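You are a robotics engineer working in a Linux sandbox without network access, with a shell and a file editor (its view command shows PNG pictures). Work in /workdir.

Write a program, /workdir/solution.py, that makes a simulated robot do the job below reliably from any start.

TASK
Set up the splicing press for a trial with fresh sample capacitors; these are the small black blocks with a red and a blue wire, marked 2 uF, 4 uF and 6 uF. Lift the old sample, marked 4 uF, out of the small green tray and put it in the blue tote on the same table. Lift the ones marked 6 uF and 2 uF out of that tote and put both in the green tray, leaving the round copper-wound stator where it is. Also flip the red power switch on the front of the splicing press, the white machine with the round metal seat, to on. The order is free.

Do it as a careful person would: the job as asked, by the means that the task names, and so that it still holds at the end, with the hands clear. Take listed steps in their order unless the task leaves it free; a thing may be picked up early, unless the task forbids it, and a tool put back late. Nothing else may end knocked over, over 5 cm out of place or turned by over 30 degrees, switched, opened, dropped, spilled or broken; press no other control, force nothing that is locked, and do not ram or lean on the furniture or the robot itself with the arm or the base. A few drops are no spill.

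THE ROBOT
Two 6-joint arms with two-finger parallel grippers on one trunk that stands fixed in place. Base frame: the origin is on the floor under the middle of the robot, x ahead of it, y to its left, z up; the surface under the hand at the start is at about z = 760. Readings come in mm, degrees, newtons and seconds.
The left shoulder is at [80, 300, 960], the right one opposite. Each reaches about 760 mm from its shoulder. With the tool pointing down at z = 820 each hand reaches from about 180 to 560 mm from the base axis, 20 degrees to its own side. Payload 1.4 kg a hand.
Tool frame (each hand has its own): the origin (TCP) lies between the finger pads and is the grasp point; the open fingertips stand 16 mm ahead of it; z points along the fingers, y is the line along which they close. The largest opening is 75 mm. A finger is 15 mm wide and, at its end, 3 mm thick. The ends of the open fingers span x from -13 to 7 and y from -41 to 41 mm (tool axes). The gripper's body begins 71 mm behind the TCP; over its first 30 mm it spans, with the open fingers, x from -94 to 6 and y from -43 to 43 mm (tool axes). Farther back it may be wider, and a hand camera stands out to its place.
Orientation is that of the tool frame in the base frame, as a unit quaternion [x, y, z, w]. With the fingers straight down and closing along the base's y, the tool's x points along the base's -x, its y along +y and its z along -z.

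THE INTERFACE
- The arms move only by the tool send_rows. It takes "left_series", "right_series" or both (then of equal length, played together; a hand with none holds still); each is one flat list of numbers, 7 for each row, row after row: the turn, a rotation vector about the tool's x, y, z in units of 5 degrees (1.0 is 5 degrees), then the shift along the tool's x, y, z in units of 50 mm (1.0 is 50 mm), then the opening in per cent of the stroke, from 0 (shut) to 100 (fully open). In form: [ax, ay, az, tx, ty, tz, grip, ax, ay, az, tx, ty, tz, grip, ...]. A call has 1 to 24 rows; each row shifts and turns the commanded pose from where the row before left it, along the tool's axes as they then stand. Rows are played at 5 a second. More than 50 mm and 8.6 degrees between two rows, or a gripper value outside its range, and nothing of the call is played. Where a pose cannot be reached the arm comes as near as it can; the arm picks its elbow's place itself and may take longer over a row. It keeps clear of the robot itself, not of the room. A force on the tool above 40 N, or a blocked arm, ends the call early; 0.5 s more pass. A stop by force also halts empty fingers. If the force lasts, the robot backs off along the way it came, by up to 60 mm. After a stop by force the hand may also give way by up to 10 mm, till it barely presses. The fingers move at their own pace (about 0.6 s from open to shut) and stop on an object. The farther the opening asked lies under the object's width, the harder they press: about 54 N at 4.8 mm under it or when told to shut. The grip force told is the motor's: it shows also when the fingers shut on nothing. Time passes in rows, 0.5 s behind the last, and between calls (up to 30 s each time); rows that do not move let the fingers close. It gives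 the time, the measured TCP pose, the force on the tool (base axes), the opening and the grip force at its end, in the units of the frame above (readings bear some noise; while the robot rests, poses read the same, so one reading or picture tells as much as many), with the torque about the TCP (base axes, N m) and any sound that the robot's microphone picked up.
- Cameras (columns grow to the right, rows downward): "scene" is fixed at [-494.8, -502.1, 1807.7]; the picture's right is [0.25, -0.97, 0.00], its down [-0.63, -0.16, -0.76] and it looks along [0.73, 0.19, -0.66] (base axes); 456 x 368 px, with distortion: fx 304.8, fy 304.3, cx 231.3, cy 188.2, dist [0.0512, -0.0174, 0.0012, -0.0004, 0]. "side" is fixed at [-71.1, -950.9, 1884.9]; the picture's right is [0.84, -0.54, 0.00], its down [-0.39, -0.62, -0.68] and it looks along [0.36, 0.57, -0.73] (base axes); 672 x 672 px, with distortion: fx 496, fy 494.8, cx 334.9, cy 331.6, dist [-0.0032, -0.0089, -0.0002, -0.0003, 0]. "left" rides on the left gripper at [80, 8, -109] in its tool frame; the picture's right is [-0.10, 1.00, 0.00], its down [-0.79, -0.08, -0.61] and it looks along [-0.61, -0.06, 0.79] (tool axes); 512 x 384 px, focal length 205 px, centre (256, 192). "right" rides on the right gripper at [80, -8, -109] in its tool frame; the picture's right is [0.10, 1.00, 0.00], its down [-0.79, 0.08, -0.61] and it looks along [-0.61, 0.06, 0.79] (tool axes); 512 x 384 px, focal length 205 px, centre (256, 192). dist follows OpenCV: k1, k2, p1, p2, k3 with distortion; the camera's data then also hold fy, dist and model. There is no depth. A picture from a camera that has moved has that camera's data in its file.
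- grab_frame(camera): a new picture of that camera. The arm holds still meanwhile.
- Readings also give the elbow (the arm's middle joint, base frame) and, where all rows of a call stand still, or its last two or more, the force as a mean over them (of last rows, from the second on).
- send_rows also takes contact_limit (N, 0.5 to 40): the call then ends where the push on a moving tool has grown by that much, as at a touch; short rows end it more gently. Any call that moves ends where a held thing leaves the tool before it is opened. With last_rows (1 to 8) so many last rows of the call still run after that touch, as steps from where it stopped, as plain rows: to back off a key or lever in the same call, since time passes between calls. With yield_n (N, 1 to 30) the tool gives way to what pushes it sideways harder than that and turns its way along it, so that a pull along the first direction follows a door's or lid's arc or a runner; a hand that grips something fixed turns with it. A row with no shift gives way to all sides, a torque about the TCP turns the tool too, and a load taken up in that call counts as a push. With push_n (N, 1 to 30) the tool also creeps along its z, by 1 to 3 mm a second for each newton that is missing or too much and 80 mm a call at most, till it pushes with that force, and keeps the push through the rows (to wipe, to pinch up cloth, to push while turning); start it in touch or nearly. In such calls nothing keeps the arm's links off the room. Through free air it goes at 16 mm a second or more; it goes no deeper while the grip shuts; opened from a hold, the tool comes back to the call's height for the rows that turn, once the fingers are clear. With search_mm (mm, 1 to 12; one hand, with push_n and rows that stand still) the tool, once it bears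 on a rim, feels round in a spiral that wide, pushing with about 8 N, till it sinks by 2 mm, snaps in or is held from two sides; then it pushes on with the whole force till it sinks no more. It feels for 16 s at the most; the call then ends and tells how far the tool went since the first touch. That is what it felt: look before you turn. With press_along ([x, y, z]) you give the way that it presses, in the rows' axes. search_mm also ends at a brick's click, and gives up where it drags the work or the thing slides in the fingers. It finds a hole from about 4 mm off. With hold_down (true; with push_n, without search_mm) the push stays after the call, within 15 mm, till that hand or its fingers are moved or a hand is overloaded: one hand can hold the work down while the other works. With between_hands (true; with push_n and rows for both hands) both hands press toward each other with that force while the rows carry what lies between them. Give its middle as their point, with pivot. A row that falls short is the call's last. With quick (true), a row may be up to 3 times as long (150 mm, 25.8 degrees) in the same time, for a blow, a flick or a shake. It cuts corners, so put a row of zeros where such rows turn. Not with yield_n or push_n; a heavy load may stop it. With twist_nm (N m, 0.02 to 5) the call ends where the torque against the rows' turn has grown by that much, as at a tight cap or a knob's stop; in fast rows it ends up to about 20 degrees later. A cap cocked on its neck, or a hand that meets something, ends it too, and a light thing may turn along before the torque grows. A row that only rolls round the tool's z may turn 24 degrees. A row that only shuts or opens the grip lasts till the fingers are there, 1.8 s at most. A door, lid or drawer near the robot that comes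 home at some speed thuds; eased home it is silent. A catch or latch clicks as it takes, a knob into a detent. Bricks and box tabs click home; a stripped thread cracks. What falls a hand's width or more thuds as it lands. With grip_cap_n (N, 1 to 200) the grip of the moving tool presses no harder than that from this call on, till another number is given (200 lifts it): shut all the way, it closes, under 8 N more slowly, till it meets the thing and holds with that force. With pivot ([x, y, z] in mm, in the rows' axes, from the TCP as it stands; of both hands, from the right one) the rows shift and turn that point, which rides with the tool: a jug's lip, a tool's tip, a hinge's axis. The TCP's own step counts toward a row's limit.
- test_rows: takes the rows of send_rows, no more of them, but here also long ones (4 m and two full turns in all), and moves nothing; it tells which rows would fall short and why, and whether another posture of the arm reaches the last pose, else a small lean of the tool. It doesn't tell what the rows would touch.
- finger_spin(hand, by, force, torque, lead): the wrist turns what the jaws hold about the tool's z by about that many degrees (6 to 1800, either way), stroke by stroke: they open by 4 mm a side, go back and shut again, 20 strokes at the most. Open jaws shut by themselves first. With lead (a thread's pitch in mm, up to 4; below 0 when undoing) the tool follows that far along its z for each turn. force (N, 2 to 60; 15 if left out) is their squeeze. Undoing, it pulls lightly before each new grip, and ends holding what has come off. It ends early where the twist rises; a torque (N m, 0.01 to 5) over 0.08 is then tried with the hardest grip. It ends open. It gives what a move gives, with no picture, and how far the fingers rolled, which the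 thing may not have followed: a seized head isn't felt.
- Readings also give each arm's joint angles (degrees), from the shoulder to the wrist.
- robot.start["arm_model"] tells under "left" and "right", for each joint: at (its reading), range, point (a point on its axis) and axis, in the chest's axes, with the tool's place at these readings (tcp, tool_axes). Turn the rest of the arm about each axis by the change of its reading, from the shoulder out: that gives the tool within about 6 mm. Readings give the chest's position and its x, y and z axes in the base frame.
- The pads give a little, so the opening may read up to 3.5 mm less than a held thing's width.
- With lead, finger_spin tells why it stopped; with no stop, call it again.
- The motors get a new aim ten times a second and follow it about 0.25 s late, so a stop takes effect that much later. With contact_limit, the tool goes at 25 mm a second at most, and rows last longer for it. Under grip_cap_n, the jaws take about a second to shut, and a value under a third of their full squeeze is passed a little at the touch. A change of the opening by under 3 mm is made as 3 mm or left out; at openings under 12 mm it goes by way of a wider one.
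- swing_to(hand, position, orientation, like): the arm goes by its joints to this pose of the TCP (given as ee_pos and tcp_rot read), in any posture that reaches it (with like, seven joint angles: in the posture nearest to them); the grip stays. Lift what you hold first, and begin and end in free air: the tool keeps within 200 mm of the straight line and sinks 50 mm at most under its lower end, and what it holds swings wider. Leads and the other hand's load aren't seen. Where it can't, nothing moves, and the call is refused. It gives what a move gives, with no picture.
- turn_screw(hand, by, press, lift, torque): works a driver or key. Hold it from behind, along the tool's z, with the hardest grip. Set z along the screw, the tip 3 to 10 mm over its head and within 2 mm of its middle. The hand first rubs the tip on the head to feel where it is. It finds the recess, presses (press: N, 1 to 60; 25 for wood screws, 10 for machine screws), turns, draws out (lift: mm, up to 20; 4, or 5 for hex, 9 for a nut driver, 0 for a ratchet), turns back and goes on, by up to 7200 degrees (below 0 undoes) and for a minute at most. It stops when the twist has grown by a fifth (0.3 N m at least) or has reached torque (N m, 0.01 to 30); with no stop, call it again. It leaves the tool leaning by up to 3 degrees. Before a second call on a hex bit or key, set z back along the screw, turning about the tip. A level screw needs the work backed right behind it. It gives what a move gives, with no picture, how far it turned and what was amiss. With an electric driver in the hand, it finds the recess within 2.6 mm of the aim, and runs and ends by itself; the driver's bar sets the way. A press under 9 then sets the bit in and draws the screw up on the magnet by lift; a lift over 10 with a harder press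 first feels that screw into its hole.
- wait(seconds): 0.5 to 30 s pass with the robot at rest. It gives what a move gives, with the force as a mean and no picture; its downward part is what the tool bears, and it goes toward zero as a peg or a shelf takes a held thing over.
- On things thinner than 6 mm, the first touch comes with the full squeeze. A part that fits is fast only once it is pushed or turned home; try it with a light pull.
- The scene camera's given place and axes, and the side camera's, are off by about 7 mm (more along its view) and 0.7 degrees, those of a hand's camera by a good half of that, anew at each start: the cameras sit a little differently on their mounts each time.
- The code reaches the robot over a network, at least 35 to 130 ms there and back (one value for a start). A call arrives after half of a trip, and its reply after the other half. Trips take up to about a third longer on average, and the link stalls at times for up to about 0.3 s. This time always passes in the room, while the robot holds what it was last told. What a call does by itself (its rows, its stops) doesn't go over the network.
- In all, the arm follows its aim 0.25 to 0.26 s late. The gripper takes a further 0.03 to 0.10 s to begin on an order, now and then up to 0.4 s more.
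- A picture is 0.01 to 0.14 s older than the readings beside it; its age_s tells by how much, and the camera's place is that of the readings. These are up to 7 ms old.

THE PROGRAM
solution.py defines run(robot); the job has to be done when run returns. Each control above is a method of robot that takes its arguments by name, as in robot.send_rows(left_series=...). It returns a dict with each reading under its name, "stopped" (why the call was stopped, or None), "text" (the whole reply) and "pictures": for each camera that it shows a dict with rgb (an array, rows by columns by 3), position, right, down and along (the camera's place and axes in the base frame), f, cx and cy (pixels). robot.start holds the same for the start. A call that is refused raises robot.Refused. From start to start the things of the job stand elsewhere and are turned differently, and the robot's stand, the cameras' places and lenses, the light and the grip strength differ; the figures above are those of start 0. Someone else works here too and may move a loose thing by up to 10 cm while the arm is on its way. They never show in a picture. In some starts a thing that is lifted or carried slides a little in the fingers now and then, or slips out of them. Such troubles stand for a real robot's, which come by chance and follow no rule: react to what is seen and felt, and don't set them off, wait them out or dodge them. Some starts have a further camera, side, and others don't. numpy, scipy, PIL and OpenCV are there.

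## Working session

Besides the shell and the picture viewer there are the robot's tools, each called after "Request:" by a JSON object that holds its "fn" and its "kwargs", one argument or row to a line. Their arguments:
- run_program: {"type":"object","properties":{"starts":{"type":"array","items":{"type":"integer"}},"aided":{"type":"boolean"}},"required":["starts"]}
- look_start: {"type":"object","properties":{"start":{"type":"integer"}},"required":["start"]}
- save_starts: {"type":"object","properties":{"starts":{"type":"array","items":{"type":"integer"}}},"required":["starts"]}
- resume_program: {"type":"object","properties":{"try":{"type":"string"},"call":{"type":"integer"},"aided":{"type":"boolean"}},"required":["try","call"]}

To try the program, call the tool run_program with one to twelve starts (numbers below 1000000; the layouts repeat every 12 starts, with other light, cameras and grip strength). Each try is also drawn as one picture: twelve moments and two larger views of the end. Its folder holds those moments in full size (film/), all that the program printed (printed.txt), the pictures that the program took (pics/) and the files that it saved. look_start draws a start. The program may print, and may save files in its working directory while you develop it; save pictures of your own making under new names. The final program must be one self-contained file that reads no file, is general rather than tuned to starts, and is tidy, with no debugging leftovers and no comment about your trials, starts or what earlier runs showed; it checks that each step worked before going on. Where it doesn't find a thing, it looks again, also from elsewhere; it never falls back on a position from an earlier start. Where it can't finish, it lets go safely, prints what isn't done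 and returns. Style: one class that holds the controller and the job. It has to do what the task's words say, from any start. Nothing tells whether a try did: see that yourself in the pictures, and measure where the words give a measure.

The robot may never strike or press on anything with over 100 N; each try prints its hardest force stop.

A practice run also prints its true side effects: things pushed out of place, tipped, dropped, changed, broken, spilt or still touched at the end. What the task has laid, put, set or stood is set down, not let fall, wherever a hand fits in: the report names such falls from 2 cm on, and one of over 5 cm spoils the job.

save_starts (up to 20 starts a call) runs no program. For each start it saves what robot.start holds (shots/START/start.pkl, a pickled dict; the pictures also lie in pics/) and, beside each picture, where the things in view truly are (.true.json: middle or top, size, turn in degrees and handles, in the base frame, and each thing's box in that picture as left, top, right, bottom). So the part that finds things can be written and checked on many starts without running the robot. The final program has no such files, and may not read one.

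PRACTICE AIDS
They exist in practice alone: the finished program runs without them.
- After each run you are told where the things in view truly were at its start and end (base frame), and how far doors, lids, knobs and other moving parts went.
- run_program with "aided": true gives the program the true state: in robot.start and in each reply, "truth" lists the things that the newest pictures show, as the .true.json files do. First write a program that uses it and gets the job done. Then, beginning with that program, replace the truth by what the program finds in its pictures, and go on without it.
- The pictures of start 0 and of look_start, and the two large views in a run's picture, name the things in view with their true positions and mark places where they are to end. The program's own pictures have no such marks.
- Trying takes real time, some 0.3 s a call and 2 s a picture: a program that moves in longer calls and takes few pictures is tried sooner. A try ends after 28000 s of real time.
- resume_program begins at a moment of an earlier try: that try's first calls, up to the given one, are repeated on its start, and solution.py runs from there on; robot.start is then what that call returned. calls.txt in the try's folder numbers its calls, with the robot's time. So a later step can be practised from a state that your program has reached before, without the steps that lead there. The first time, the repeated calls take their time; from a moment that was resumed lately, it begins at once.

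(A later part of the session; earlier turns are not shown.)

View /workdir/v/last705.png

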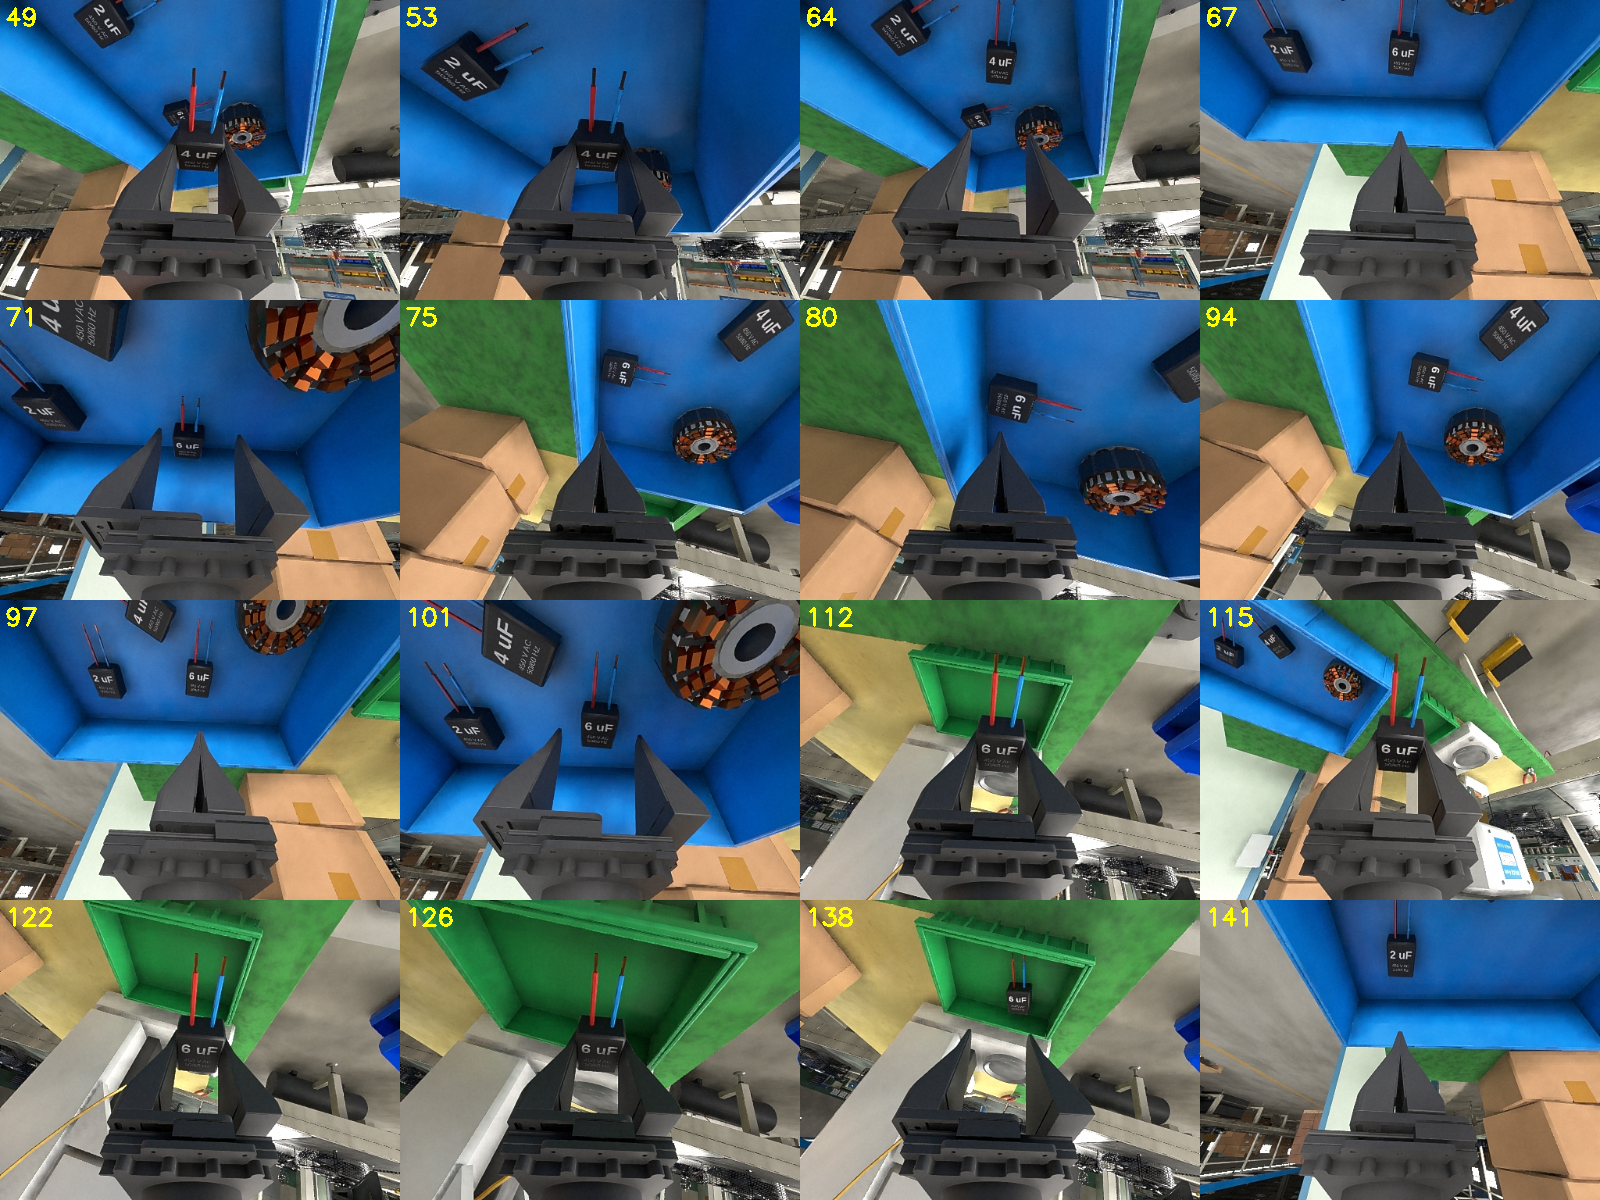

